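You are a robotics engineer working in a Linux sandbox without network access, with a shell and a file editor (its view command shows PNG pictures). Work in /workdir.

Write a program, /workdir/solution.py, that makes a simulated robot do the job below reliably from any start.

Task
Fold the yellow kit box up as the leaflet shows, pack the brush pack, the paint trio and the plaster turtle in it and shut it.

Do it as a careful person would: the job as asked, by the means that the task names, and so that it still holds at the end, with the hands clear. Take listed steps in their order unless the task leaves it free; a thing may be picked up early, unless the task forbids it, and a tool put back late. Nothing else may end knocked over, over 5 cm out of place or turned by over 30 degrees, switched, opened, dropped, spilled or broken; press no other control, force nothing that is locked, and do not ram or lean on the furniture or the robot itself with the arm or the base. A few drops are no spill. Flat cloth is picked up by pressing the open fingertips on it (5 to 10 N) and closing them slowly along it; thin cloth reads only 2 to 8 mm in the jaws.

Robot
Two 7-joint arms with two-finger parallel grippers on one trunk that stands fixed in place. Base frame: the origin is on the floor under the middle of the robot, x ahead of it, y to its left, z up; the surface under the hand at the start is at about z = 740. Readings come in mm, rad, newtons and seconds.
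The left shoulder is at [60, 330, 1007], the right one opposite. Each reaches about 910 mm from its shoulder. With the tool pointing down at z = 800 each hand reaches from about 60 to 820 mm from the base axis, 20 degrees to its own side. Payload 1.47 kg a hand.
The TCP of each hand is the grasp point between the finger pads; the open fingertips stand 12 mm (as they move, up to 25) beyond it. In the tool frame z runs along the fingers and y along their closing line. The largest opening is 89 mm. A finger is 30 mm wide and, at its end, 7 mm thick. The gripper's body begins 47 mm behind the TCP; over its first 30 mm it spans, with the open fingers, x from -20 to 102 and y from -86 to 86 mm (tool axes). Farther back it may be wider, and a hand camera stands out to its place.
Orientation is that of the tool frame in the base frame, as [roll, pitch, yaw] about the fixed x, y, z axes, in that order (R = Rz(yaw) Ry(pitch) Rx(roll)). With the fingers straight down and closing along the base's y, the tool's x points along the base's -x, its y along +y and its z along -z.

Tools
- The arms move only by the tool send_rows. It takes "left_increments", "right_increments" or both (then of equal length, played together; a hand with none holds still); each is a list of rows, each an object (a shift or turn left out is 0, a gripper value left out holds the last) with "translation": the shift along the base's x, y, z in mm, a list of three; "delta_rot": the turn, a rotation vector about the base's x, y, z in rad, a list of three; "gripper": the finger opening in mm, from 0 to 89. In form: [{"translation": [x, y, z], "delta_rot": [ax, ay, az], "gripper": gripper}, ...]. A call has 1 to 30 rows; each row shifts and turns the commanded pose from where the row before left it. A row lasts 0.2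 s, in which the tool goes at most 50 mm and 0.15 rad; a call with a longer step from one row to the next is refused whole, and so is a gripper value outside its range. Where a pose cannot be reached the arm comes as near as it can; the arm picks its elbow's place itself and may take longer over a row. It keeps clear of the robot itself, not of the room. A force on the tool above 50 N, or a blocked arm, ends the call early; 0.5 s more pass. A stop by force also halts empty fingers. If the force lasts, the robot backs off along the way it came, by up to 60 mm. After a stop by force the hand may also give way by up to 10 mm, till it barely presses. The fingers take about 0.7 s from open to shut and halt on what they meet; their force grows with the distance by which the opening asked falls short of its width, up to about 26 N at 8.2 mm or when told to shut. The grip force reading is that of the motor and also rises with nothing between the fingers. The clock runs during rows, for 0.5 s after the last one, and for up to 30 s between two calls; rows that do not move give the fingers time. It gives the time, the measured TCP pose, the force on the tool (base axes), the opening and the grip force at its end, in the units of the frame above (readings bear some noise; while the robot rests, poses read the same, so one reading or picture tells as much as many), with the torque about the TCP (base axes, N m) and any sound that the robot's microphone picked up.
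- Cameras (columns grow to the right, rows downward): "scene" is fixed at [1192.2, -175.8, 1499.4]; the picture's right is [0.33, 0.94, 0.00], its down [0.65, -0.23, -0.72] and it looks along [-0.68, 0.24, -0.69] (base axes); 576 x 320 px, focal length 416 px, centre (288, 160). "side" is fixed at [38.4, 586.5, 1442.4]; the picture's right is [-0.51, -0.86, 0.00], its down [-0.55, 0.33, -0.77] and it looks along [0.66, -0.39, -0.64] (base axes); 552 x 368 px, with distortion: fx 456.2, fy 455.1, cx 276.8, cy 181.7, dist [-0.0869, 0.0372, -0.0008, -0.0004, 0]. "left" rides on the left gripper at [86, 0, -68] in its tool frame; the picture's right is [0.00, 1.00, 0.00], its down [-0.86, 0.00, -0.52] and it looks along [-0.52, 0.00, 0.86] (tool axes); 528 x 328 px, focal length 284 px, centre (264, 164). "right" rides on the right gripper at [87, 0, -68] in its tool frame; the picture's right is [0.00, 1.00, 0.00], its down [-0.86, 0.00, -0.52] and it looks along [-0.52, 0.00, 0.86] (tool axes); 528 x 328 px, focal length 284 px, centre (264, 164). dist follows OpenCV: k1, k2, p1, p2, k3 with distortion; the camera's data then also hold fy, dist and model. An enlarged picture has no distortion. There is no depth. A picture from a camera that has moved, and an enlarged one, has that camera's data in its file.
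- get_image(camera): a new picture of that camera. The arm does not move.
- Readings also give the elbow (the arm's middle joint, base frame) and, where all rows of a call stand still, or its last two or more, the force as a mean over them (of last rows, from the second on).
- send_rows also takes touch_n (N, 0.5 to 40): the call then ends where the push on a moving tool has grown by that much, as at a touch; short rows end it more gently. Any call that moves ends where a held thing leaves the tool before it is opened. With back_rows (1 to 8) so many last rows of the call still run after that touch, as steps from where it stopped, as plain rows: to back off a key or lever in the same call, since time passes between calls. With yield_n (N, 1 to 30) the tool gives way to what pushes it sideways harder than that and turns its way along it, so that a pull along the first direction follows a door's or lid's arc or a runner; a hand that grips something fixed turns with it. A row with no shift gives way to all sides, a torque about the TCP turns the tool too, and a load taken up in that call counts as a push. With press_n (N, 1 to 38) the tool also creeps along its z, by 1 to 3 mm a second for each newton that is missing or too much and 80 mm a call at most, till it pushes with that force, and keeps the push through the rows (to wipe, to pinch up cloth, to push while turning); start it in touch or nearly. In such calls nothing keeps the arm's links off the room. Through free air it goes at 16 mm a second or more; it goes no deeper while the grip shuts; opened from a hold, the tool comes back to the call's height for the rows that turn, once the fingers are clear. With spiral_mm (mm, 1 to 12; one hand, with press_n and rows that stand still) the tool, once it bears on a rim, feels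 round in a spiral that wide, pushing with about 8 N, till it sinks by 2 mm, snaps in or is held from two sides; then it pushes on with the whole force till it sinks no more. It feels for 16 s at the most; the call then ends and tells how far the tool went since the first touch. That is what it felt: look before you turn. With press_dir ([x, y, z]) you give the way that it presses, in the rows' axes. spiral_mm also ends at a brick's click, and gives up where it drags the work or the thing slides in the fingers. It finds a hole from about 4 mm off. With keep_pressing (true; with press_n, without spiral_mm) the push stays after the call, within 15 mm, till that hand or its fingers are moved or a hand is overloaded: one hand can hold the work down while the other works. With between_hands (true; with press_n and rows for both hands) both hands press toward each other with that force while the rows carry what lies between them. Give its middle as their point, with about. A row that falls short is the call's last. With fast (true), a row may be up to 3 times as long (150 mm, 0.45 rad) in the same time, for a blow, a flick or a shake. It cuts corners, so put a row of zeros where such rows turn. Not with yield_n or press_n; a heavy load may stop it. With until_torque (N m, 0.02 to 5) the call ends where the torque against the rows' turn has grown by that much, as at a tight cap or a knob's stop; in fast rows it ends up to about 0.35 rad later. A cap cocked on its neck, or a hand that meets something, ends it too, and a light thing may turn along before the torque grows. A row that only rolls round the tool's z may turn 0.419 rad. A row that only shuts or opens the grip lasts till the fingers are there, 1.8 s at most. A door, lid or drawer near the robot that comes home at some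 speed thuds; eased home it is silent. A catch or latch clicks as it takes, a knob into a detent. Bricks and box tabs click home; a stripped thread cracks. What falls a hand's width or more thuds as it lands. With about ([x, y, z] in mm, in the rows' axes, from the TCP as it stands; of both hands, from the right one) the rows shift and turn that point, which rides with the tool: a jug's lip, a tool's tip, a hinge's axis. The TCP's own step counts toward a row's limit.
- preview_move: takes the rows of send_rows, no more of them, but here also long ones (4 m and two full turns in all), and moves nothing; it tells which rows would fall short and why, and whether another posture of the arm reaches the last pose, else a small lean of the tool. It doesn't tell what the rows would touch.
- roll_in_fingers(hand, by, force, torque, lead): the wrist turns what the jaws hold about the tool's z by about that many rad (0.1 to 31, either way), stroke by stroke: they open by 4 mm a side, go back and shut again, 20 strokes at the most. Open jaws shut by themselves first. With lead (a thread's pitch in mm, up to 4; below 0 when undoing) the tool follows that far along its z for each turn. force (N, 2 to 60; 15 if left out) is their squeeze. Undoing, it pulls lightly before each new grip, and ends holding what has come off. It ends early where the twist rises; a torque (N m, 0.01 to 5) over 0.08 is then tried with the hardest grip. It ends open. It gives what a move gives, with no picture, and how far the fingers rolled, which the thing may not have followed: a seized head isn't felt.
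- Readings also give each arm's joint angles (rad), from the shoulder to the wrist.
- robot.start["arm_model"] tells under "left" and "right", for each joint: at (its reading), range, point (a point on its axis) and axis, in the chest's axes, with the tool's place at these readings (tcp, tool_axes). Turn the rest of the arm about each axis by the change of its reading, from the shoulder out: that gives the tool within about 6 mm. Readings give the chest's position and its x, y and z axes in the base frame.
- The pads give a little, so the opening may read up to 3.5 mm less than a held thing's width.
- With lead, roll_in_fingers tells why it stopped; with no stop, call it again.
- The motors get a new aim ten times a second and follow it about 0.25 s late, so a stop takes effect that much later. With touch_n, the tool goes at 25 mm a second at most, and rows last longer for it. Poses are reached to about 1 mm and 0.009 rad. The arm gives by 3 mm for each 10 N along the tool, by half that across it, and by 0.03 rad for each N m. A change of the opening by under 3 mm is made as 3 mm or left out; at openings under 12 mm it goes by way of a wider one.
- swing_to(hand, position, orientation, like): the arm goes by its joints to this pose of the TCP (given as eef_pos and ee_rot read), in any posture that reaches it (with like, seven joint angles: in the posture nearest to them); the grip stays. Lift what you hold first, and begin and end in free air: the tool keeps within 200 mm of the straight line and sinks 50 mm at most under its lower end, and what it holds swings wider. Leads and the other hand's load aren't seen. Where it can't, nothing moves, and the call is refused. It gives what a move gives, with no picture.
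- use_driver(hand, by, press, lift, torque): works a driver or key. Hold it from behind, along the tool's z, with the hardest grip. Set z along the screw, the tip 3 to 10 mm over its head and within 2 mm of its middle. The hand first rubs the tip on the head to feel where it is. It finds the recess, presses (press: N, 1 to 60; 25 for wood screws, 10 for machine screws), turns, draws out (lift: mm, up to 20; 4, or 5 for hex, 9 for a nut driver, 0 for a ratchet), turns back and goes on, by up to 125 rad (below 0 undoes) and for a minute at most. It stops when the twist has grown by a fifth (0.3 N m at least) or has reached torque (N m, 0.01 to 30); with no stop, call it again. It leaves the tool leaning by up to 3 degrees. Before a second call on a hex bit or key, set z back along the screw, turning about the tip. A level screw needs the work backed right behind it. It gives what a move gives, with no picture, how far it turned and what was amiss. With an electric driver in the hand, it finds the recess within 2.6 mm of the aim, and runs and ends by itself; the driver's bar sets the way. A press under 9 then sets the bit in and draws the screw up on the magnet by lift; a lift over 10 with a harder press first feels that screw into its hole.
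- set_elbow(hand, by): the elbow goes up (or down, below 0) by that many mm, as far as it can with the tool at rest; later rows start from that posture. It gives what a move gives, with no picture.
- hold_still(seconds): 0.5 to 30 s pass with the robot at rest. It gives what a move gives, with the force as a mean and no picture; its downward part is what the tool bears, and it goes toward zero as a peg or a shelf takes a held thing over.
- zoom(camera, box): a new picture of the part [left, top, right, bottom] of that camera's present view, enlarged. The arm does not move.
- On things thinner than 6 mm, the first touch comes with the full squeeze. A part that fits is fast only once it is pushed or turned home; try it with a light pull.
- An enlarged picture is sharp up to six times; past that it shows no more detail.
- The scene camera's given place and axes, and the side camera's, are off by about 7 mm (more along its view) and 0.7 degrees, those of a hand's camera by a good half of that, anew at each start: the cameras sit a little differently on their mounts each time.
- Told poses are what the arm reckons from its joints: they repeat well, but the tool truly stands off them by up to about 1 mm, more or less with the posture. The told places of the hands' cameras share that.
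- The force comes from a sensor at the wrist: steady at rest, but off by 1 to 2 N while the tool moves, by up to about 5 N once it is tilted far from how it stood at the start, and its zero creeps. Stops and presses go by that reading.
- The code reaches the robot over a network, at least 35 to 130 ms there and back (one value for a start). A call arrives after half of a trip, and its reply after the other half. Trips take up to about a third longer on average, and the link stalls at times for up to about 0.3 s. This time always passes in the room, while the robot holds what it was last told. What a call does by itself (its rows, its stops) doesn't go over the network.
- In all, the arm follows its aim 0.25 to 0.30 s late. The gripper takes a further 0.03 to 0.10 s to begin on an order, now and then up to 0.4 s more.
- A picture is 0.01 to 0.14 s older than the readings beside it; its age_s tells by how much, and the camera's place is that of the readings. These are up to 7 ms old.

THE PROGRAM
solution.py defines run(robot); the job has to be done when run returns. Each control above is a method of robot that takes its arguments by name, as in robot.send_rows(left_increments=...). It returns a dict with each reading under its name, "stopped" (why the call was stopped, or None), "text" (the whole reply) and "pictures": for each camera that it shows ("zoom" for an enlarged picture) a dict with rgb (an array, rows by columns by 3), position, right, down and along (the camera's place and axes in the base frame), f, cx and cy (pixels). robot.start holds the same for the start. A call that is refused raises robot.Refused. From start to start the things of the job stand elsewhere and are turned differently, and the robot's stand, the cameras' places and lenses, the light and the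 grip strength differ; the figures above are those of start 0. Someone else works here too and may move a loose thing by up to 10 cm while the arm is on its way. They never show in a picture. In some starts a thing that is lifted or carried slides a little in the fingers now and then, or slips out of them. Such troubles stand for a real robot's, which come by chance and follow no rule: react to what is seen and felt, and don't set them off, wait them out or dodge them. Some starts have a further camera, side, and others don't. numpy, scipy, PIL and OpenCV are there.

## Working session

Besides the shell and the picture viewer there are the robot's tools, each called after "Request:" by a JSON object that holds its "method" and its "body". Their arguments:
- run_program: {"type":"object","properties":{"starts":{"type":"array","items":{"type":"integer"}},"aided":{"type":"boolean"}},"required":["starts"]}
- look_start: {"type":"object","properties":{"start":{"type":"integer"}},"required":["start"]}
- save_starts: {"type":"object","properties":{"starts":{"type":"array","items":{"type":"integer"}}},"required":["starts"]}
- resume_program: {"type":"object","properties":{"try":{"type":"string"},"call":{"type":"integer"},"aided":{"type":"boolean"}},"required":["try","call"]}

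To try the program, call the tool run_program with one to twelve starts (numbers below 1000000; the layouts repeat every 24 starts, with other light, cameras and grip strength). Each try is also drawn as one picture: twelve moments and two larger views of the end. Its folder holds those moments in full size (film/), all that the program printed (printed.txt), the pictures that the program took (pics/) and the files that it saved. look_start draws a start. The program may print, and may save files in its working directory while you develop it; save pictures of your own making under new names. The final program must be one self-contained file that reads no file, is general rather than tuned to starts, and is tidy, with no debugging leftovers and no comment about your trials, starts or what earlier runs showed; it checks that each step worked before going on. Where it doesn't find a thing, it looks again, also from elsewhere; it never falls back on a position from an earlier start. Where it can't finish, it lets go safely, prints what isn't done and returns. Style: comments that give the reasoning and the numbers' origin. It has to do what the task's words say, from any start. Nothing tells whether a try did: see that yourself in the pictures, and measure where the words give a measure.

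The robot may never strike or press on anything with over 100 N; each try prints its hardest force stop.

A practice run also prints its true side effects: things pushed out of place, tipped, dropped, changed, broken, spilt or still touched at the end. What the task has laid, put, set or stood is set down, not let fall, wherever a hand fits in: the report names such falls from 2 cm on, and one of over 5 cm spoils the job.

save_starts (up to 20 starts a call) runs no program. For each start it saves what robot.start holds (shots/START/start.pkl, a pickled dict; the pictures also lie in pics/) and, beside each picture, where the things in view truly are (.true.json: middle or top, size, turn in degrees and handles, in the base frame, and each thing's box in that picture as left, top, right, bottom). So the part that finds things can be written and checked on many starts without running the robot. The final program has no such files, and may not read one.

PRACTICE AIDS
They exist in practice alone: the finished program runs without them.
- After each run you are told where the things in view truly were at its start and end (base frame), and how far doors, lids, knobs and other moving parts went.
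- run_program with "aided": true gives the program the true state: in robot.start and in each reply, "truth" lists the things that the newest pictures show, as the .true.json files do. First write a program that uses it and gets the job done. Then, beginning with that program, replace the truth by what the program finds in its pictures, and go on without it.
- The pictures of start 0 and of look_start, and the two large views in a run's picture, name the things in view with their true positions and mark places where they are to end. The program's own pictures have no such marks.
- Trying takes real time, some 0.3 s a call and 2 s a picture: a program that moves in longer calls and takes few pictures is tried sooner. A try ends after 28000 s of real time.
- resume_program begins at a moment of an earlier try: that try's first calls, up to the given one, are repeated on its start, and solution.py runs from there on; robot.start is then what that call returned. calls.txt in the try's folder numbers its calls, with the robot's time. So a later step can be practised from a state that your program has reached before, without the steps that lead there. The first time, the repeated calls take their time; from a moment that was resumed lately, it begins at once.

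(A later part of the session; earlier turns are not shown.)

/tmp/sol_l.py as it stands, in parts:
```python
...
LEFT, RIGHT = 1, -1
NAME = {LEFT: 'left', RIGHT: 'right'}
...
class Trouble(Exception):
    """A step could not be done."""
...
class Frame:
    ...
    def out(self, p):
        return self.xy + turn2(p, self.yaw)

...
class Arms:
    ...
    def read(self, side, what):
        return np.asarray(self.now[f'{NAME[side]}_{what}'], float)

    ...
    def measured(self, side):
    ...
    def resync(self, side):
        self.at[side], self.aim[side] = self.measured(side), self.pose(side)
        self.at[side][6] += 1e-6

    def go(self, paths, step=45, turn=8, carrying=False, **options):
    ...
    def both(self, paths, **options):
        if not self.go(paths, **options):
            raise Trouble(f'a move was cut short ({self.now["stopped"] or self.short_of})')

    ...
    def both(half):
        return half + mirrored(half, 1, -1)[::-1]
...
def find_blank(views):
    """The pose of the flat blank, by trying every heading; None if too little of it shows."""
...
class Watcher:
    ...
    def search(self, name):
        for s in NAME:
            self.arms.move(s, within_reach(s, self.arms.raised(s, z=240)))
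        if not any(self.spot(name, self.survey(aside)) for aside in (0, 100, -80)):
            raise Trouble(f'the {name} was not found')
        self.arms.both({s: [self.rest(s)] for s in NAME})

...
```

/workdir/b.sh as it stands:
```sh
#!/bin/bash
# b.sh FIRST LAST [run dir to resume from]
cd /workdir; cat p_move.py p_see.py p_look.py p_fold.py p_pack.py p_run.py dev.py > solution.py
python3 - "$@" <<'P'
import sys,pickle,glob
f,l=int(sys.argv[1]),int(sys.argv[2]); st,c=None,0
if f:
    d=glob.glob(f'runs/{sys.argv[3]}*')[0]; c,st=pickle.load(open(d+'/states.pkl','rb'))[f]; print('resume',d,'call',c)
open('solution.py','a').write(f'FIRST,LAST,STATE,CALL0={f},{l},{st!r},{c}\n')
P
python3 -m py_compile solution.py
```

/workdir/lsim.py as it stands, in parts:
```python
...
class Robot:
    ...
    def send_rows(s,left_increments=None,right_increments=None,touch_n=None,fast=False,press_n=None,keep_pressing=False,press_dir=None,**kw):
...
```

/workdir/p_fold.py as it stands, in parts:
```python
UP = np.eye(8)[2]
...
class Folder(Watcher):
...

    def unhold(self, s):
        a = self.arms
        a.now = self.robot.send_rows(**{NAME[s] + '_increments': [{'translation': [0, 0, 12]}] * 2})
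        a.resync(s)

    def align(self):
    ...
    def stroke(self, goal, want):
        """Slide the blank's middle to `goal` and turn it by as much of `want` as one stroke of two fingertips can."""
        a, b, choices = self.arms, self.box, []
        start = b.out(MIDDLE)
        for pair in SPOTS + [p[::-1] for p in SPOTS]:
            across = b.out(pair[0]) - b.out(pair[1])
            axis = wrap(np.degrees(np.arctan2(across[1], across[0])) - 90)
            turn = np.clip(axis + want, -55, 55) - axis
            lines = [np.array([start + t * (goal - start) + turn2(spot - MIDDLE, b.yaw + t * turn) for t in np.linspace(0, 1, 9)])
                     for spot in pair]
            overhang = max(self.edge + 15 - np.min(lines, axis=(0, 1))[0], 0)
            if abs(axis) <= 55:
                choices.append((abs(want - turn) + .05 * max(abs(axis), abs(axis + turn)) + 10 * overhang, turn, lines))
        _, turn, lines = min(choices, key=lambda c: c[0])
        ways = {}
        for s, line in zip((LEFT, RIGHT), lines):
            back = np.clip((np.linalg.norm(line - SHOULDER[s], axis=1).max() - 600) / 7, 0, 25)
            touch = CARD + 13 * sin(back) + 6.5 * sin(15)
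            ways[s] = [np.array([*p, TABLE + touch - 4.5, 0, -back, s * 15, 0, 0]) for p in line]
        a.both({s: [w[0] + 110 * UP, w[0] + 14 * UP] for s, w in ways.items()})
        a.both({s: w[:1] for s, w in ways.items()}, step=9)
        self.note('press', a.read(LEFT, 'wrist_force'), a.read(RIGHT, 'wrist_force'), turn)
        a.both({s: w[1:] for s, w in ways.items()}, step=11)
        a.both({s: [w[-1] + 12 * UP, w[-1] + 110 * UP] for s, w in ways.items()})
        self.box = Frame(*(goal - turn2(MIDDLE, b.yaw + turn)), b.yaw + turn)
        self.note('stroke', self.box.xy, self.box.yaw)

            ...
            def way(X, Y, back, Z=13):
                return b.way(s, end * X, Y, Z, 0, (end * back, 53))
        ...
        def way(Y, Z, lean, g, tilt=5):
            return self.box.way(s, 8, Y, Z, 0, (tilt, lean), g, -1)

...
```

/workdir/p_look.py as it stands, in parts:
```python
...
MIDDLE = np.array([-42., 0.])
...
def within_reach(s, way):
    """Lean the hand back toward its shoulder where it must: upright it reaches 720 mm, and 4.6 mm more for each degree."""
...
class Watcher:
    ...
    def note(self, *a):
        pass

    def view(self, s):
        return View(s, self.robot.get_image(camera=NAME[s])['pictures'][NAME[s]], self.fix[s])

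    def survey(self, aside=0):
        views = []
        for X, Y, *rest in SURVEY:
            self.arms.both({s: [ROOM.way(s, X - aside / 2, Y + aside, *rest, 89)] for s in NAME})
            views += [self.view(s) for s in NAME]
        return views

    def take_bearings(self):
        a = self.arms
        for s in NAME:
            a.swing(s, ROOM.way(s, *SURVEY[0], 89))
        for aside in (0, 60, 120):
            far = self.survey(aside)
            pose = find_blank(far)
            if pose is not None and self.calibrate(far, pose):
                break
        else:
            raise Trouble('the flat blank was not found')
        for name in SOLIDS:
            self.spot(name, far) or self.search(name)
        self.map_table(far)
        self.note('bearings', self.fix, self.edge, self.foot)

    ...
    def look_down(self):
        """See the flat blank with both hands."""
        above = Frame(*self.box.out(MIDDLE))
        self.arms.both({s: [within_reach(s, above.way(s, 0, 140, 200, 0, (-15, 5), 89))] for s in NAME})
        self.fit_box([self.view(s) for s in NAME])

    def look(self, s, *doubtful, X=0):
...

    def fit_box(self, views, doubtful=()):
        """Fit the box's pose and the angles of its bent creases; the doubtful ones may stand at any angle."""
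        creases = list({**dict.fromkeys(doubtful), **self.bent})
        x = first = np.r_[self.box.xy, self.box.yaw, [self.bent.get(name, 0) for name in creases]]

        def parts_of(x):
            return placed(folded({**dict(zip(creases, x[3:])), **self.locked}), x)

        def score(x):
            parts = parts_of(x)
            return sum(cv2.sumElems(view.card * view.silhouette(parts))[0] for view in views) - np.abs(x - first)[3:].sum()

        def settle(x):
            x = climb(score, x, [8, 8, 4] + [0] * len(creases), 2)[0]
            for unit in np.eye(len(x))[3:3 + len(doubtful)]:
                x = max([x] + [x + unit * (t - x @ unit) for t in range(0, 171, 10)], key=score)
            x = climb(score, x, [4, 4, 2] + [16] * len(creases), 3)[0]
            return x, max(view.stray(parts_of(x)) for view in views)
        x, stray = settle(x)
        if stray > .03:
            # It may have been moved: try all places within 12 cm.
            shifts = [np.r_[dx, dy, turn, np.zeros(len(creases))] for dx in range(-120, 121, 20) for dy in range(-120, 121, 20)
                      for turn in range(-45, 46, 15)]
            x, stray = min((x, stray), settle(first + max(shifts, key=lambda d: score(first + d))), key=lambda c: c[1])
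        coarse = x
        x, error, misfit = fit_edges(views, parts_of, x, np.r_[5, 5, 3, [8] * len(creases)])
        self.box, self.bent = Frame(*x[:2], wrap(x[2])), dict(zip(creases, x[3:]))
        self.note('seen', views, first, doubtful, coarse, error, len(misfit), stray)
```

View /workdir/runs/063_start112/film.png

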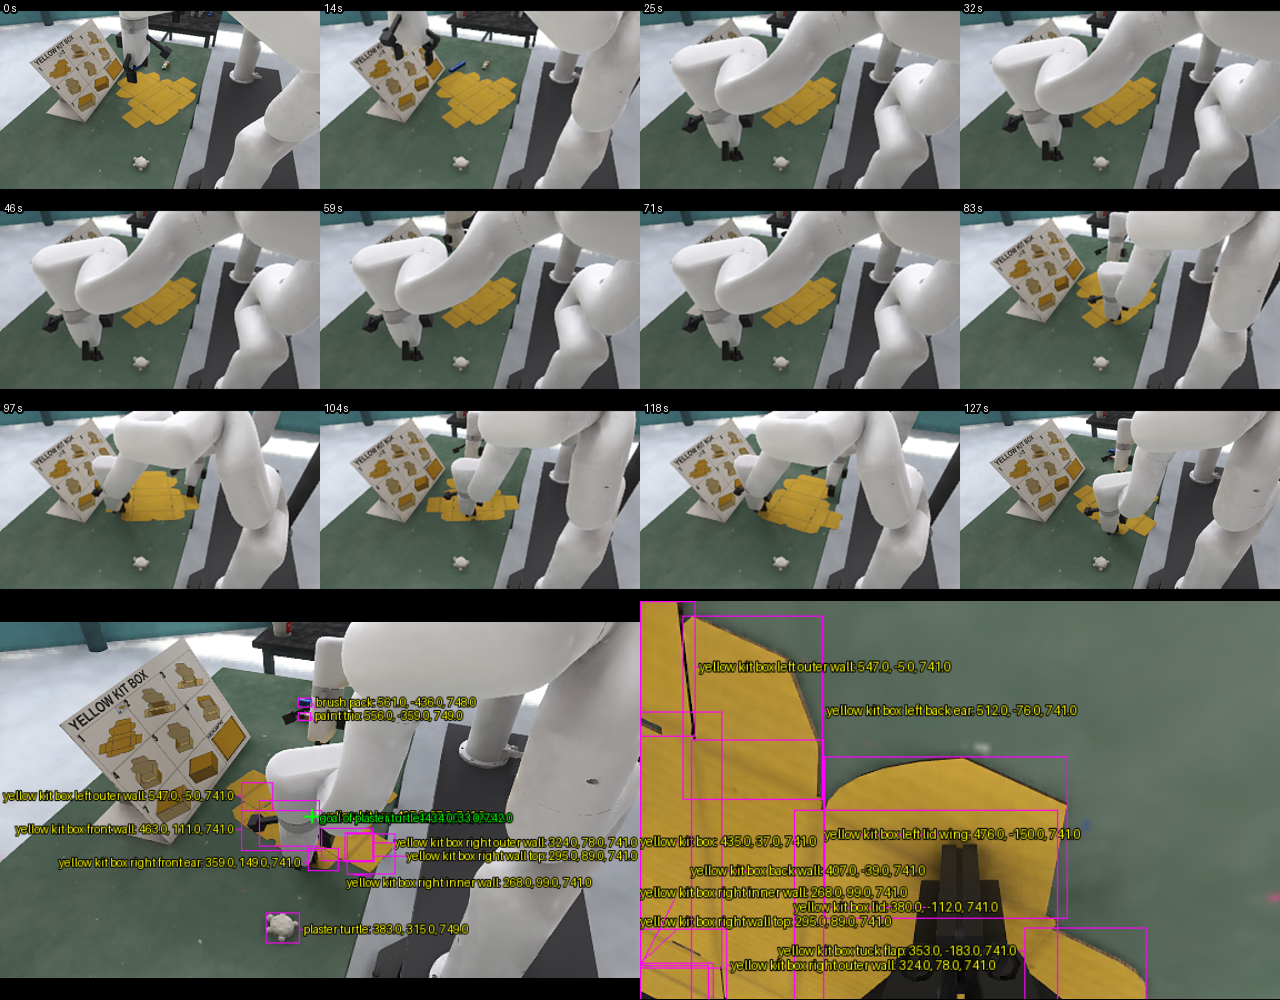

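```bash
cd /workdir && grep -A14 "== 4" runs/063_start80/notes.txt | cut -c1-260; grep ERR runs/063_start80/notes.txt | tail -1 | cut -c1-700; echo; sed -n '/== 7/,$p' runs/063_start83/notes.txt | cut -c1-230
```

```text
== 4 folding the ears in (call 134)
137 t234 hold [-4.1 -0.9 28. ] [-1.1 -0.9 -0.3] | front=90 back=92 Lfe=-12 Lbe=-19 Rfe=-12 box=511,1,0,1,0
139 t235 seen [510.1  -0.    1.2] ERR[-0.9 -1.   0.2] moved[-2.4  0.9  0.9] front=90 back=94 tuck=-1 lid=-2 n=112 stray=0.002 | front=90 back=92 Lfe=-12 Lbe=-19 Rfe=-12 box=511,1,0,1,0
142 t245 ear -1 [0.4 0.  0.2] | front=90 back=83 Lfe=-12 Lbe=-19 Rfe=-12 Rbe=158 box=512,1,0,1,0
144 t250    let go | front=90 back=83 Lfe=-12 Lbe=-19 Rfe=-12 Rbe=91 box=512,1,0,1,0
146 t255 ear 1 [-0.6 -0.1  0.2] | front=86 back=83 Lfe=-12 Lbe=-19 Rfe=160 Rbe=91 box=512,1,0,1,0
148 t260    let go | front=85 back=83 Lfe=-12 Lbe=-19 Rfe=91 Rbe=91 box=512,1,0,1,0
148 t260 ears | front=85 back=83 Lfe=-12 Lbe=-19 Rfe=91 Rbe=91 box=512,1,0,1,0
151 t264 seen [512.3  -0.6   0.7] ERR[ 0.3 -1.6 -0.3] moved[ 2.1 -0.6 -0.6] Rfe=90 Rbe=90 front=86 back=83 tuck=-1 lid=2 n=162 stray=0.003 | front=85 back=83 Lfe=-12 Lbe=-19 Rfe=91 Rbe=91 box=512,1,0,1,0
157 t273 hold [-3.   3.4 28. ] [ 0.9 -0.  -0.3] | front=85 back=83 Lfe=-12 Rfe=91 Rbe=91 box=510,2,0,1,0
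159 t276 seen [510.6   3.7   1. ] ERR[0.6 1.7 0. ] moved[-1.7  4.3  0.4] Rfe=90 Rbe=90 front=86 back=84 tuck=2 lid=0 n=109 stray=0.002 | front=85 back=83 Lfe=-12 Rfe=91 Rbe=91 box=510,2,0,1,0
162 t284 ear -1 [0.6 0.5 1.3] | front=85 back=84 Lfe=-12 Lbe=157 Rfe=91 Rbe=91 box=510,2,0,1,0
164 t290    let go | front=85 back=84 Lfe=-12 Lbe=89 Rfe=91 Rbe=91 box=510,2,0,1,0
166 t294 ear 1 [0.3 0.2 1. ] | front=84 back=84 Lfe=162 Lbe=89 Rfe=91 Rbe=91 box=510,2,0,1,0
168 t300    let go | front=83 back=84 Lfe=92 Lbe=89 Rfe=91 Rbe=91 box=510,2,0,1,0
ERR 4 folding the ears in ['fold_ears:1230', 'seat:821', 'move:154', 'both:158'] Trouble("a move was cut short (['left hand out of reach, approached as far as the arm can: row 16 (row 16: the arm would meet the other arm; short by 28.0 mm and 0.052 rad)'])")

== 7 packing the brush pack (call 249)
252 t446 seen [503.1   1.9   1.4] ERR[ 2.1 -1.1  0.4] moved[-3.9  0.9  0.3] front=89 back=91 tuck=3 lid=-0 n=270 stray=0.000 | front=89 back=90 tuck=4 box=501,3,0,1,0
255 t450 spot brush pack 0.95[ 559.8 -413.4]0 true [559.0, -411.0, 748.0] 0.0 0 |  box=501,3,0,1,0
257 t452 spot brush pack 0.94[ 560.3 -413.4]0 true [559.0, -411.0, 748.0] 0.0 0 |  box=501,3,0,1,0
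259 t455 gripped 21.6 25.3 [-0.3 -0.6 -0.3] |  box=501,3,0,1,0
260 t456 carried 21.6 [-0.5 -0.7 -0.8] 32.8 |  box=501,3,0,1,0
261 t462 carried 21.6 [-0.8 -0.6 -0.6] 54.9 | front=89 back=90 box=501,3,0,1,0
262 t463 carried 21.6 [-0.7 -0.8 -0.3] 29.4 | front=89 back=90 box=501,3,0,1,0
263 t465 carried 21.6 [-1.1 -0.6  0.3] 7.7 | front=89 back=90 box=502,3,0,2,0
267 t473 seen [506.4   2.4   0.6] ERR[ 1.4 -0.6 -0.4] moved[ 3.4  0.5 -0.8] front=89 back=91 tuck=3 lid=-0 n=259 stray=0.000 | front=89 back=90 tuck=4 box=505,3,0,1,0
267 t473 spot brush pack 0.81[529.   21.3]92 true [529.0, 21.0, 750.0] -88.0 0 | front=89 back=90 tuck=4 box=505,3,0,1,0
267 t473 packed brush pack [22.8 18.7] 91.4 True true [529.0, 21.0, 750.0] -88.0 0 | front=89 back=90 tuck=4 box=505,3,0,1,0
== 8 packing the paint trio (call 267)
270 t475 seen [506.2   2.3   0.6] ERR[ 1.2 -0.7 -0.4] moved[-0.2 -0.1  0. ] front=89 back=91 tuck=3 lid=-0 n=269 stray=0.000 | front=89 back=90 tuck=4 box=505,3,0,1,0
273 t478 spot paint trio 0.69[ 560.7 -333.6]0 true [560.0, -332.0, 749.0] -180.0 0 | front=89 back=90 box=505,3,0,1,0
275 t480 spot paint trio 0.72[ 560.9 -333.9]0 true [560.0, -332.0, 749.0] -180.0 0 | front=89 back=90 box=505,3,0,1,0
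277 t485 gripped 21.6 22.9 [-0.5 -0.7 -0.3] | front=89 back=90 box=505,3,0,1,0
278 t486 carried 21.6 [-0.7 -0.9 -0.8] 35.3 | front=89 back=90 box=505,3,0,1,0
   STOP 279 stopped in row 11 (right hand): the held thing left the tool; the commanded pose is now the measured one
279 t488 carried 12.4 [-0.7 -0.9 -0.4] 81.8 | front=89 back=90 tuck=4 box=505,3,0,1,0
282 t492 seen [506.4   2.5   0.6] ERR[ 1.4 -0.5 -0.4] moved[0.2 0.2 0. ] front=88 back=91 tuck=3 lid=0 n=268 stray=0.000 | front=89 back=90 tuck=4 box=505,3,0,1,0
282 t492 spot paint trio 0.52[ 539.8 -118.6]335 true [539.0, -118.0, 750.0] 155.0 87 | front=89 back=90 tuck=4 box=505,3,0,1,0
282 t492 packed paint trio [  32.  -121.5] -25.6 False true [539.0, -118.0, 750.0] 155.0 87 | front=89 back=90 tuck=4 box=505,3,0,1,0
285 t495 spot paint trio 0.68[ 539.5 -120.3]334 true [539.0, -118.0, 750.0] 155.0 87 | front=89 back=90 tuck=4 box=505,3,0,1,0
287 t497 spot paint trio 0.54[ 539.  -119.5]334 true [539.0, -118.0, 750.0] 155.0 87 | front=89 back=90 tuck=4 box=499,-1,39,1,26
289 t501 gripped 18.4 16.7 [-0.8 -0.8 -0.8] | front=90 back=90 tuck=4 box=472,48,0,10,0
290 t502 carried 18.4 [-0.7 -1.1 -0.8] 35.3 | front=90 back=90 tuck=4 box=472,48,0,10,0
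291 t505 carried 18.4 [-1.4 -4.9 15.3] 65.6 | front=90 back=90 tuck=4 box=471,49,0,10,0
292 t506 carried 18.4 [-0.9 -0.1 -0.6] 30.3 | front=90 back=90 tuck=4 box=469,63,0,10,0
293 t508 carried 18.4 [-0.3 -0.7  0.4] 18.7 | front=90 back=90 tuck=4 box=469,63,0,10,0
297 t513 seen [470.1  67.2  10.3] ERR[ 2.1 -0.8  0.3] moved[-36.3  64.6   9.7] front=89 back=91 tuck=4 lid=-1 n=266 stray=0.000 | front=90 back=90 tuck=4 box=468,68,0,10,0
297 t513 spot paint trio 0.68[493.2 -57.5]0 true [492.0, -57.0, 750.0] -180.0 87 | front=90 back=90 tuck=4 box=468,68,0,10,0
297 t513 packed paint trio [   0.4 -126.7] -10.3 False true [492.0, -57.0, 750.0] -180.0 87 | front=90 back=90 tuck=4 box=468,68,0,10,0
300 t516 spot paint trio 0.71[492.8 -59.2]0 true [492.0, -57.0, 750.0] -180.0 87 | front=90 back=90 tuck=4 box=468,68,0,10,0
302 t518 spot paint trio 0.60[493.6 -58.7]360 true [492.0, -57.0, 750.0] -180.0 87 | front=90 back=90 tuck=4 box=458,64,64,14,45
306 t523 seen [456.6  38.3  27.9] ERR[-5.4 -4.7 12.9] moved[-13.5 -28.8  17.5] front=86 back=82 tuck=0 lid=-19 n=117 stray=0.022 | front=90 back=90 tuck=4 box=462,43,84,15,69
306 t523 spot paint trio 0.49[494.2 -57.2]361 true [492.0, -57.0, 750.0] -180.0 87 | front=90 back=90 tuck=4 box=462,43,84,15,69
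306 t523 packed paint trio [ -11.4 -102.1] -26.9 False true [492.0, -57.0, 750.0] -180.0 87 | front=90 back=90 tuck=4 box=462,43,84,15,69
309 t528 spot paint trio 0.62[493.3 -58.1]-1 true [492.0, -57.0, 750.0] -180.0 87 | front=90 back=90 tuck=4 box=462,43,84,15,69
311 t530 spot paint trio 0.56[493.2 -58.6]359 true [492.0, -57.0, 750.0] -180.0 87 | front=90 back=90 tuck=4 box=462,43,84,15,69
315 t536 seen [445.4 104.3  13.8] ERR[ 1.4 -0.7 -0.2] moved[-11.2  65.9 -14.1] front=83 back=95 tuck=25 lid=-15 n=178 stray=0.000 | front=90 back=90 tuck=4 box=444,105,0,14,0
315 t536 spot paint trio 0.54[494.4 -57.6]0 true [492.0, -57.0, 750.0] -180.0 87 | front=90 back=90 tuck=4 box=444,105,0,14,0
315 t536 packed paint trio [   9.  -168.8] -13.8 False true [492.0, -57.0, 750.0] -180.0 87 | front=90 back=90 tuck=4 box=444,105,0,14,0
318 t539 spot paint trio 0.72[493. -59.]0 true [492.0, -57.0, 750.0] -180.0 87 | front=90 back=90 tuck=4 box=444,105,0,14,0
320 t540 spot paint trio 0.68[492.4 -59.5]360 true [492.0, -57.0, 750.0] -180.0 87 | front=90 back=90 tuck=4 box=444,105,0,14,0
322 t545 gripped 18.4 16.4 [-0.4 -0.5 -0.4] | front=90 back=90 tuck=4 box=444,105,0,14,0
323 t546 carried 18.4 [-0.8 -0.4 -0.1] 34.8 | front=90 back=90 tuck=4 box=444,105,0,14,0
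324 t548 carried 18.4 [-0.7 -0.5 -0.4] 54.0 | front=90 back=90 tuck=4 box=444,105,0,14,0
325 t549 carried 18.4 [-0.7 -0.2 -0.3] 29.0 | front=90 back=90 box=444,105,0,14,0
326 t550 carried 18.4 [-0.4 -0.4  0.5] 25.5 | front=90 back=90 box=444,106,0,14,0
330 t556 seen [445.7 104.8  13.9] ERR[ 1.7 -1.2 -0.1] moved[0.4 0.5 0.1] front=88 back=90 tuck=6 lid=-1 n=281 stray=0.002 | front=90 back=90 tuck=4 box=444,106,0,14,0
330 t556 spot paint trio 0.26[440.8  45.8]10 true [447.0, 48.0, 760.0] -171.0 86 | front=90 back=90 tuck=4 box=444,106,0,14,0
330 t556 packed paint trio [-19. -56.] -3.9 True true [447.0, 48.0, 760.0] -171.0 86 | front=90 back=90 tuck=4 box=444,106,0,14,0
== 9 packing the plaster turtle (call 330)
333 t560 seen [445.  104.9  13.7] ERR[ 1.  -1.1 -0.3] moved[-0.8  0.1 -0.2] front=90 back=90 tuck=4 lid=-0 n=265 stray=0.001 | front=90 back=90 tuck=4 box=444,106,0,14,0
336 t564 spot plaster turtle 0.85[433.5 337.5]35 true [438.0, 342.0, 749.0] 35.0 0 | front=90 back=90 tuck=4 box=444,106,0,14,0
338 t565 spot plaster turtle 0.73[433.6 337.8]35 true [438.0, 342.0, 749.0] 35.0 0 | front=90 back=90 tuck=4 box=444,106,0,14,0
340 t568 gripped 47.6 25.4 [ 0.   0.1 -1. ] | front=90 back=90 tuck=4 box=444,106,0,14,0
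341 t570 carried 47.6 [ 0.1 -0.3 -1.1] 30.4 | front=90 back=90 tuck=4 box=444,106,0,14,0
342 t572 carried 47.6 [ 0.1 -0.1 -0.9] 30.5 | front=90 back=90 tuck=4 box=444,106,0,14,0
343 t574 carried 47.6 [ 0.  -0.4 -0.9] 2.0 | front=90 back=90 box=444,106,0,14,0
348 t583 spot plaster turtle 0.89[558.5 325. ]99 true [556.0, 334.0, 749.0] 99.0 0 | front=90 back=90 tuck=4 box=444,106,0,14,0
350 t584 spot plaster turtle 0.80[558.7 324.9]99 true [556.0, 334.0, 749.0] 99.0 0 | front=90 back=90 tuck=4 box=444,106,0,14,0
352 t588 gripped 47.6 24.7 [ 0.2  0.1 -0.1] | front=90 back=90 box=444,106,0,14,0
353 t589 carried 47.6 [ 0.2  0.4 -0.4] 30.5 | front=90 back=90 tuck=4 box=444,106,0,14,0
354 t594 carried 47.6 [ 0.  -0.1 -1.1] 55.3 | front=90 back=90 box=444,106,0,14,0
355 t595 carried 47.6 [ 0.1  0.2 -0.9] 30.0 | front=90 back=90 box=444,106,0,14,0
356 t597 carried 47.6 [ 0.   0.1 -0.5] 4.7 | front=90 back=90 box=444,106,0,14,0
360 t602 seen [445.  104.6  13.8] ERR[ 1.  -1.4 -0.2] moved[ 0.  -0.3  0. ] front=89 back=90 tuck=4 lid=-0 n=277 stray=0.001 | front=90 back=90 tuck=4 box=444,106,0,14,0
360 t602 spot plaster turtle 0.70[427. 113.]194 true [420.0, 114.0, 751.0] -166.0 0 | front=90 back=90 tuck=4 box=444,106,0,14,0
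360 t602 packed plaster turtle [-15.6  12.4] -179.8 True true [420.0, 114.0, 751.0] -166.0 0 | front=90 back=90 tuck=4 box=444,106,0,14,0
== 10 bending the tuck (call 360)
363 t606 seen [445.1 106.1  13.9] ERR[ 1.1  0.1 -0.1] moved[0.  1.5 0.1] front=91 back=90 tuck=3 lid=0 n=177 stray=0.002 | front=90 back=90 tuck=4 box=444,106,0,14,0
364 t611 wing held [ 0.3 -1.4 -1.6] 2.1 | front=90 back=90 tuck=4 box=444,105,0,14,0
366 t618 tuck bent [-0.1 -0.8  0.9] | back=90 tuck=135 box=444,105,0,14,0
368 t624 tuck free [-0.7 -0.4 -0.3] | front=90 back=90 tuck=77 box=444,105,0,14,0
371 t628 seen [445.5 103.1  13.5] ERR[ 1.5 -1.9 -0.5] moved[ 0.5 -3.  -0.4] tuck=74 front=91 back=90 lid=1 n=220 stray=0.001 | tuck=77 box=444,105,0,14,0
== 11 bending the wings (call 371)
374 t636 wall held [-3.3 -0.6  7.2] 6.9 | front=90 back=90 tuck=77 box=483,104,0,0,0
376 t640 seen [484.2 105.7  -0.3] ERR[ 1.2  1.7 -0.3] moved[-0.8  2.5 -0.3] tuck=77 front=90 back=89 lid=2 n=131 stray=0.001 | front=90 back=90 tuck=77 box=483,104,0,0,0
378 t648 wing [ 1.3 -0.1 -2.1] | lid=-3 Lw=158 box=484,104,1,0,1
380 t653    let go | front=90 back=89 Lw=89 box=484,104,0,0,0
382 t657 seen [483.8 105.9  -0.6] ERR[-0.2  1.9 -0.6] moved[-0.4  0.2 -0.4] Lw=90 tuck=76 front=90 back=90 lid=-2 n=162 stray=0.002 | front=90 back=89 tuck=77 Lw=89 box=484,104,0,0,0
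386 t668 wall held [-3.8  0.9 10.7] 6.9 | front=90 back=89 Lw=89 box=484,106,0,0,0
388 t671 seen [485.2 105.5   0.5] ERR[ 1.2 -0.5  0.5] moved[ 0.2 -0.4  0.5] Lw=90 tuck=76 front=91 back=88 lid=0 n=199 stray=0.002 | front=90 back=90 tuck=77 Lw=89 box=484,106,0,0,0
390 t679 wing [ 0.2 -2.  -0.3] | lid=-2 Lw=89 Rw=160 box=485,106,1,0,1
392 t685    let go | front=90 back=90 Lw=89 Rw=91 box=485,106,0,0,0
394 t689 seen [484.5 105.   -0.2] ERR[-0.5 -1.  -0.2] moved[-0.6 -0.4 -0.7] Rw=89 Lw=91 tuck=77 front=90 back=90 lid=-1 n=207 stray=0.002 | front=90 back=90 tuck=77 Lw=89 Rw=91 box=485,106,0,0,0
== 12 shutting the lid (call 394)
396 t695 tuck bent [-0.6  0.5  0.9] | front=90 back=90 lid=2 tuck=108 Lw=89 Rw=91 box=485,106,0,0,0
397 t696 vee 0 [-0.1 -0.1  1.1] | front=90 back=90 tuck=121 Lw=89 Rw=91 box=485,106,0,0,0
398 t697 vee 11 [-0.4 -1.1  0.7] | front=90 back=90 lid=8 tuck=122 Lw=89 Rw=91 box=485,106,0,0,0
399 t698 vee 22 [-1.2 -1.7  1.1] | front=90 lid=17 tuck=123 Lw=89 Rw=91 box=485,106,0,0,0
400 t700 vee 33 [-0.7 -0.4  1.8] | front=90 lid=28 tuck=124 Lw=89 Rw=91 box=485,106,0,0,0
402 t704 vee 40 [-0.7 -0.8  1. ] | front=90 back=91 lid=35 tuck=124 Lw=89 Rw=91 box=485,106,0,0,0
403 t705 vee 46 [ 0.  -1.2  1.4] | front=90 back=91 lid=41 tuck=124 Lw=89 Rw=91 box=485,106,0,0,0
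404 t706 vee 52 [ 0.1 -0.8  1.2] | front=90 back=91 lid=48 tuck=124 Lw=89 Rw=91 box=485,106,0,0,0
405 t707 vee 59 [-0.5 -0.6  1.3] | front=90 back=91 lid=55 tuck=123 Lw=89 Rw=91 box=484,106,0,0,0
406 t708 vee 65 [ 1.1 -1.   1.6] | front=90 back=91 lid=62 tuck=122 Lw=89 Rw=91 box=483,106,0,0,0
407 t709 vee 71 [ 0.1 -0.7  0.8] | front=90 back=91 lid=66 tuck=122 Lw=89 Rw=91 box=482,105,0,0,0
408 t712 opened [-1.  -1.1  0.8] | front=90 back=91 lid=72 tuck=102 Lw=89 Rw=91 box=479,107,0,1,0
409 t713 top 80 [-1.1 -0.3  0.1] | front=90 back=91 lid=78 tuck=100 Lw=89 Rw=91 box=480,107,0,2,0
410 t714 top 85 [-2.4 -1.3  3.7] | front=90 back=91 lid=81 tuck=97 Lw=89 Rw=91 box=481,107,0,2,0
411 t714 top 89 [-4.  -2.8  8.8] | front=90 back=91 lid=82 tuck=97 Lw=89 Rw=91 box=481,107,0,2,0
412 t715 top 92 [-2.4 -0.2  6.9] | front=90 back=91 lid=82 tuck=97 Lw=89 Rw=91 box=485,108,0,2,0
413 t716 top 95 [-2.9  0.5  4.9] | front=90 back=91 lid=82 tuck=97 Lw=89 Rw=91 box=495,106,0,2,0
414 t717 top 98 [-2.6  0.4  3.8] | front=90 back=91 lid=82 tuck=97 Lw=89 Rw=91 box=498,105,0,2,0
416 t723 shut click, click | front=90 lid=81 tuck=98 Lw=89 Rw=91 box=498,105,0,2,0
418 t724 seen [497.6 104.2   1.6] ERR[-0.4 -0.8 -0.4] moved[13.1 -0.8  1.9] lid=80 Rw=89 Lw=91 tuck=79 front=86 back=92 n=367 stray=0.000 | front=90 lid=81 tuck=98 Lw=89 Rw=91 box=498,105,0,2,0
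```

```bash
cd /workdir && cat > st.py <<'E'
import re,glob,sys,collections,numpy as np
rows=collections.defaultdict(list)
for f in sorted(sum([glob.glob(f'runs/{p}*/notes.txt') for p in sys.argv[1:]],[])):
    step=None;k=0
    for l in open(f):
        if l.startswith('=='): step=int(l.split()[1]);k=0
        m=re.search(r'seen .*ERR\[(.*?)\].* n=(\d+) stray=([\d.]+)',l)
        if m:
            e=np.array(m.group(1).split(),float); k+=1
            rows[step,k if step in(3,4,5,6,10,11,12) else 0].append((np.hypot(*e[:2]),abs(e[2]),int(m.group(2)),float(m.group(3)),f.split('/')[1]))
for k in sorted(rows):
    r=rows[k]; a=np.array([x[:4] for x in r]); ok=a[:,0]<6
    print(k,len(r),'err med %.1f max %.1f yaw %.1f | n min %d med %d | stray max %.3f'%(np.median(a[ok,0]),a[ok,0].max(),a[ok,1].max(),a[ok,2].min(),np.median(a[ok,2]),a[ok,3].max()),[(round(x[0]),x[2],x[3],x[4]) for x in r if x[0]>=6][:3])
E
python3 st.py 060 061 062 063
```

```text
(2, 0) 118 err med 1.4 max 3.2 yaw 0.6 | n min 234 med 337 | stray max 0.004 [(53, 52, 0.159, '063_start76'), (96, 31, 0.061, '063_start76'), (117, 23, 0.057, '063_start76')]
(3, 1) 16 err med 1.5 max 2.8 yaw 0.5 | n min 228 med 233 | stray max 0.001 []
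(3, 2) 16 err med 1.7 max 3.0 yaw 0.5 | n min 190 med 217 | stray max 0.001 []
(3, 3) 16 err med 1.5 max 2.9 yaw 0.7 | n min 121 med 190 | stray max 0.006 []
(3, 4) 10 err med 1.8 max 2.8 yaw 0.6 | n min 192 med 195 | stray max 0.001 []
(3, 5) 10 err med 1.8 max 2.5 yaw 0.5 | n min 194 med 198 | stray max 0.001 []
(3, 6) 10 err med 1.9 max 3.0 yaw 0.5 | n min 131 med 198 | stray max 0.001 []
(3, 7) 9 err med 1.8 max 2.7 yaw 0.5 | n min 195 med 200 | stray max 0.001 []
(3, 8) 9 err med 1.8 max 3.6 yaw 0.6 | n min 126 med 197 | stray max 0.002 []
(3, 9) 6 err med 1.7 max 2.7 yaw 0.5 | n min 131 med 164 | stray max 0.003 []
(3, 10) 3 err med 1.9 max 1.9 yaw 0.5 | n min 197 med 202 | stray max 0.000 []
(3, 11) 3 err med 1.8 max 2.6 yaw 0.5 | n min 130 med 196 | stray max 0.002 []
(3, 12) 2 err med 1.8 max 1.8 yaw 0.6 | n min 197 med 198 | stray max 0.001 []
(3, 13) 1 err med 1.8 max 1.8 yaw 0.5 | n min 202 med 202 | stray max 0.000 []
(4, 1) 14 err med 2.2 max 3.3 yaw 0.6 | n min 98 med 112 | stray max 0.003 []
(4, 2) 14 err med 1.6 max 3.3 yaw 0.6 | n min 141 med 161 | stray max 0.005 []
(4, 3) 14 err med 1.3 max 2.7 yaw 0.5 | n min 91 med 110 | stray max 0.002 []
(4, 4) 14 err med 1.4 max 2.9 yaw 0.8 | n min 160 med 165 | stray max 0.000 []
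(5, 1) 13 err med 1.7 max 3.9 yaw 0.9 | n min 151 med 160 | stray max 0.010 [(7, 151, 0.02, '063_start79')]
(5, 2) 12 err med 1.9 max 3.2 yaw 1.5 | n min 110 med 140 | stray max 0.005 [(11, 73, 0.008, '061_start72')]
(6, 1) 12 err med 1.1 max 1.9 yaw 0.6 | n min 156 med 184 | stray max 0.003 []
(6, 2) 12 err med 1.9 max 3.0 yaw 0.5 | n min 147 med 166 | stray max 0.000 []
(6, 3) 11 err med 1.7 max 3.4 yaw 0.5 | n min 131 med 138 | stray max 0.000 []
(7, 0) 24 err med 1.7 max 3.5 yaw 0.6 | n min 251 med 306 | stray max 0.001 []
(8, 0) 28 err med 1.6 max 3.5 yaw 0.5 | n min 178 med 291 | stray max 0.002 [(7, 117, 0.022, '063_start83')]
(9, 0) 23 err med 1.1 max 2.9 yaw 0.7 | n min 265 med 295 | stray max 0.003 []
(10, 1) 10 err med 1.4 max 2.8 yaw 0.8 | n min 167 med 195 | stray max 0.002 []
(10, 2) 10 err med 1.6 max 2.7 yaw 1.0 | n min 191 med 212 | stray max 0.002 []
(11, 1) 10 err med 1.0 max 3.8 yaw 0.8 | n min 131 med 173 | stray max 0.001 []
(11, 2) 10 err med 1.8 max 2.5 yaw 0.6 | n min 162 med 202 | stray max 0.002 []
(11, 3) 10 err med 1.9 max 2.5 yaw 1.4 | n min 174 med 190 | stray max 0.002 []
(11, 4) 10 err med 1.7 max 3.0 yaw 0.7 | n min 186 med 203 | stray max 0.002 []
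(12, 1) 10 err med 1.9 max 3.1 yaw 0.5 | n min 287 med 326 | stray max 0.000 []
```

```bash
cd /workdir && cp p_fold.py p_fold_c11.py && cp p_look.py p_look_c11.py && cp p_pack.py p_pack_c11.py && cp p_run.py p_run_c11.py && python3 - <<'E'
import re
s=open('p_fold.py').read()
s=s.replace('''    def unhold(self, s):
        a = self.arms
        a.now = self.robot.send_rows(**{NAME[s] + '_increments': [{'translation': [0, 0, 12]}] * 2})
        a.resync(s)
''','''    def unhold(self, *sides):
        a = self.arms
        a.now = self.robot.send_rows(**{NAME[s] + '_increments': [{'translation': [0, 0, 12]}] * 2 for s in sides})
        for s in sides:
            a.resync(s)
''')
s=s.replace('''        a.both({s: w[1:] for s, w in ways.items()}, step=11)
        a.both({s: [w[-1] + 12 * UP, w[-1] + 110 * UP] for s, w in ways.items()})
''','''        a.go({s: w[:1] * 3 + w[1:] for s, w in ways.items()}, step=11, press_n=8, press_dir=[0, 0, -1])
        self.note('pressed', a.read(LEFT, 'wrist_force'), a.read(RIGHT, 'wrist_force'), *[a.measured(s)[:3] - w[-1][:3] for s, w in ways.items()])
        self.unhold(LEFT, RIGHT)
        a.both({s: [w[-1] + 110 * UP] for s, w in ways.items()})
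''')
open('p_fold.py','w').write(s)
s=open('p_look.py').read()
s=s.replace('''        above = Frame(*self.box.out(MIDDLE))
        self.arms.both({s: [within_reach(s, above.way(s, 0, 140, 200, 0, (-15, 5), 89))] for s in NAME})
        self.fit_box([self.view(s) for s in NAME])
''','''        for aside in (0, 60, 120):
            above = Frame(*self.box.out(MIDDLE))
            self.arms.both({s: [within_reach(s, above.way(s, 0, 140, 200, 0, (-15, 5), 89))] for s in NAME})
            views = [self.view(s) for s in NAME]
            if self.fit_box(views, enough=180):
                return
            self.box = Frame(*(find_blank(views) or find_blank(self.survey(aside)) or (*above.xy, 0)))
        raise Trouble('the flat blank was lost from sight')
''')
s=s.replace('def fit_box(self, views, doubtful=()):','def fit_box(self, views, doubtful=(), enough=85):')
s=s.replace('''len(misfit), stray)
''','''len(misfit), stray)
        return stray < .015 and len(misfit) >= enough
''')
open('p_look.py','w').write(s)
E
./b.sh 2 2 063_start76; cat > mv.py <<'E'
import re,glob,sys,numpy as np
# was any thing moved by someone else?
for f in sorted(glob.glob('runs/06*/notes.txt')):
    last={}
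    for l in open(f):
        if ' gripped ' in l: last.pop(cur,None)
        m=re.search(r'spot (\w+ \w+) .*true \[(.*?)\]',l)
        if m:
            cur=m.group(1); p=np.array(m.group(2).split(','),float)
            if cur in last and np.linalg.norm(p-last[cur])>8: print(f,l[:20],cur,last[cur],p)
            last[cur]=p
        if 'held thing' in l and cur: print(f,l[:60].strip())
E
python3 mv.py | head -40
```

```text
resume runs/063_start76 call 49
runs/061_start72/notes.txt STOP 298 stopped in row 8 (right hand): the held thing le
runs/061_start73/notes.txt 24 t40 spot paint tr paint trio [ 623. -197.  749.] [ 645. -232.  749.]
runs/061_start73/notes.txt 26 t41 spot paint tr paint trio [ 645. -232.  749.] [ 674. -278.  749.]
runs/061_start75/notes.txt STOP 224 stopped in row 8 (left hand): the held thing lef
runs/061_start75/notes.txt STOP 263 stopped in row 7 (right hand): the held thing le
runs/061_start75/notes.txt STOP 264 stopped in row 1 (right hand): the held thing le
runs/061_start92/notes.txt 351 t603 spot plaste plaster turtle [680. 388. 749.] [690. 447. 750.]
runs/061_start92/notes.txt 354 t611 spot plaste plaster turtle [690. 447. 750.] [696. 480. 749.]
runs/061_start95/notes.txt STOP 245 stopped in row 4 (left hand): the held thing lef
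runs/063_start105/notes.txt STOP 233 stopped in row 8 (left hand): the held thing lef
runs/063_start78/notes.txt STOP 241 stopped in row 8 (left hand): the held thing lef
runs/063_start78/notes.txt STOP 281 stopped in row 8 (right hand): the held thing le
runs/063_start83/notes.txt STOP 279 stopped in row 11 (right hand): the held thing l
```

```bash
cd /workdir && ./b.sh 0 2
```

```text
(no output)
```

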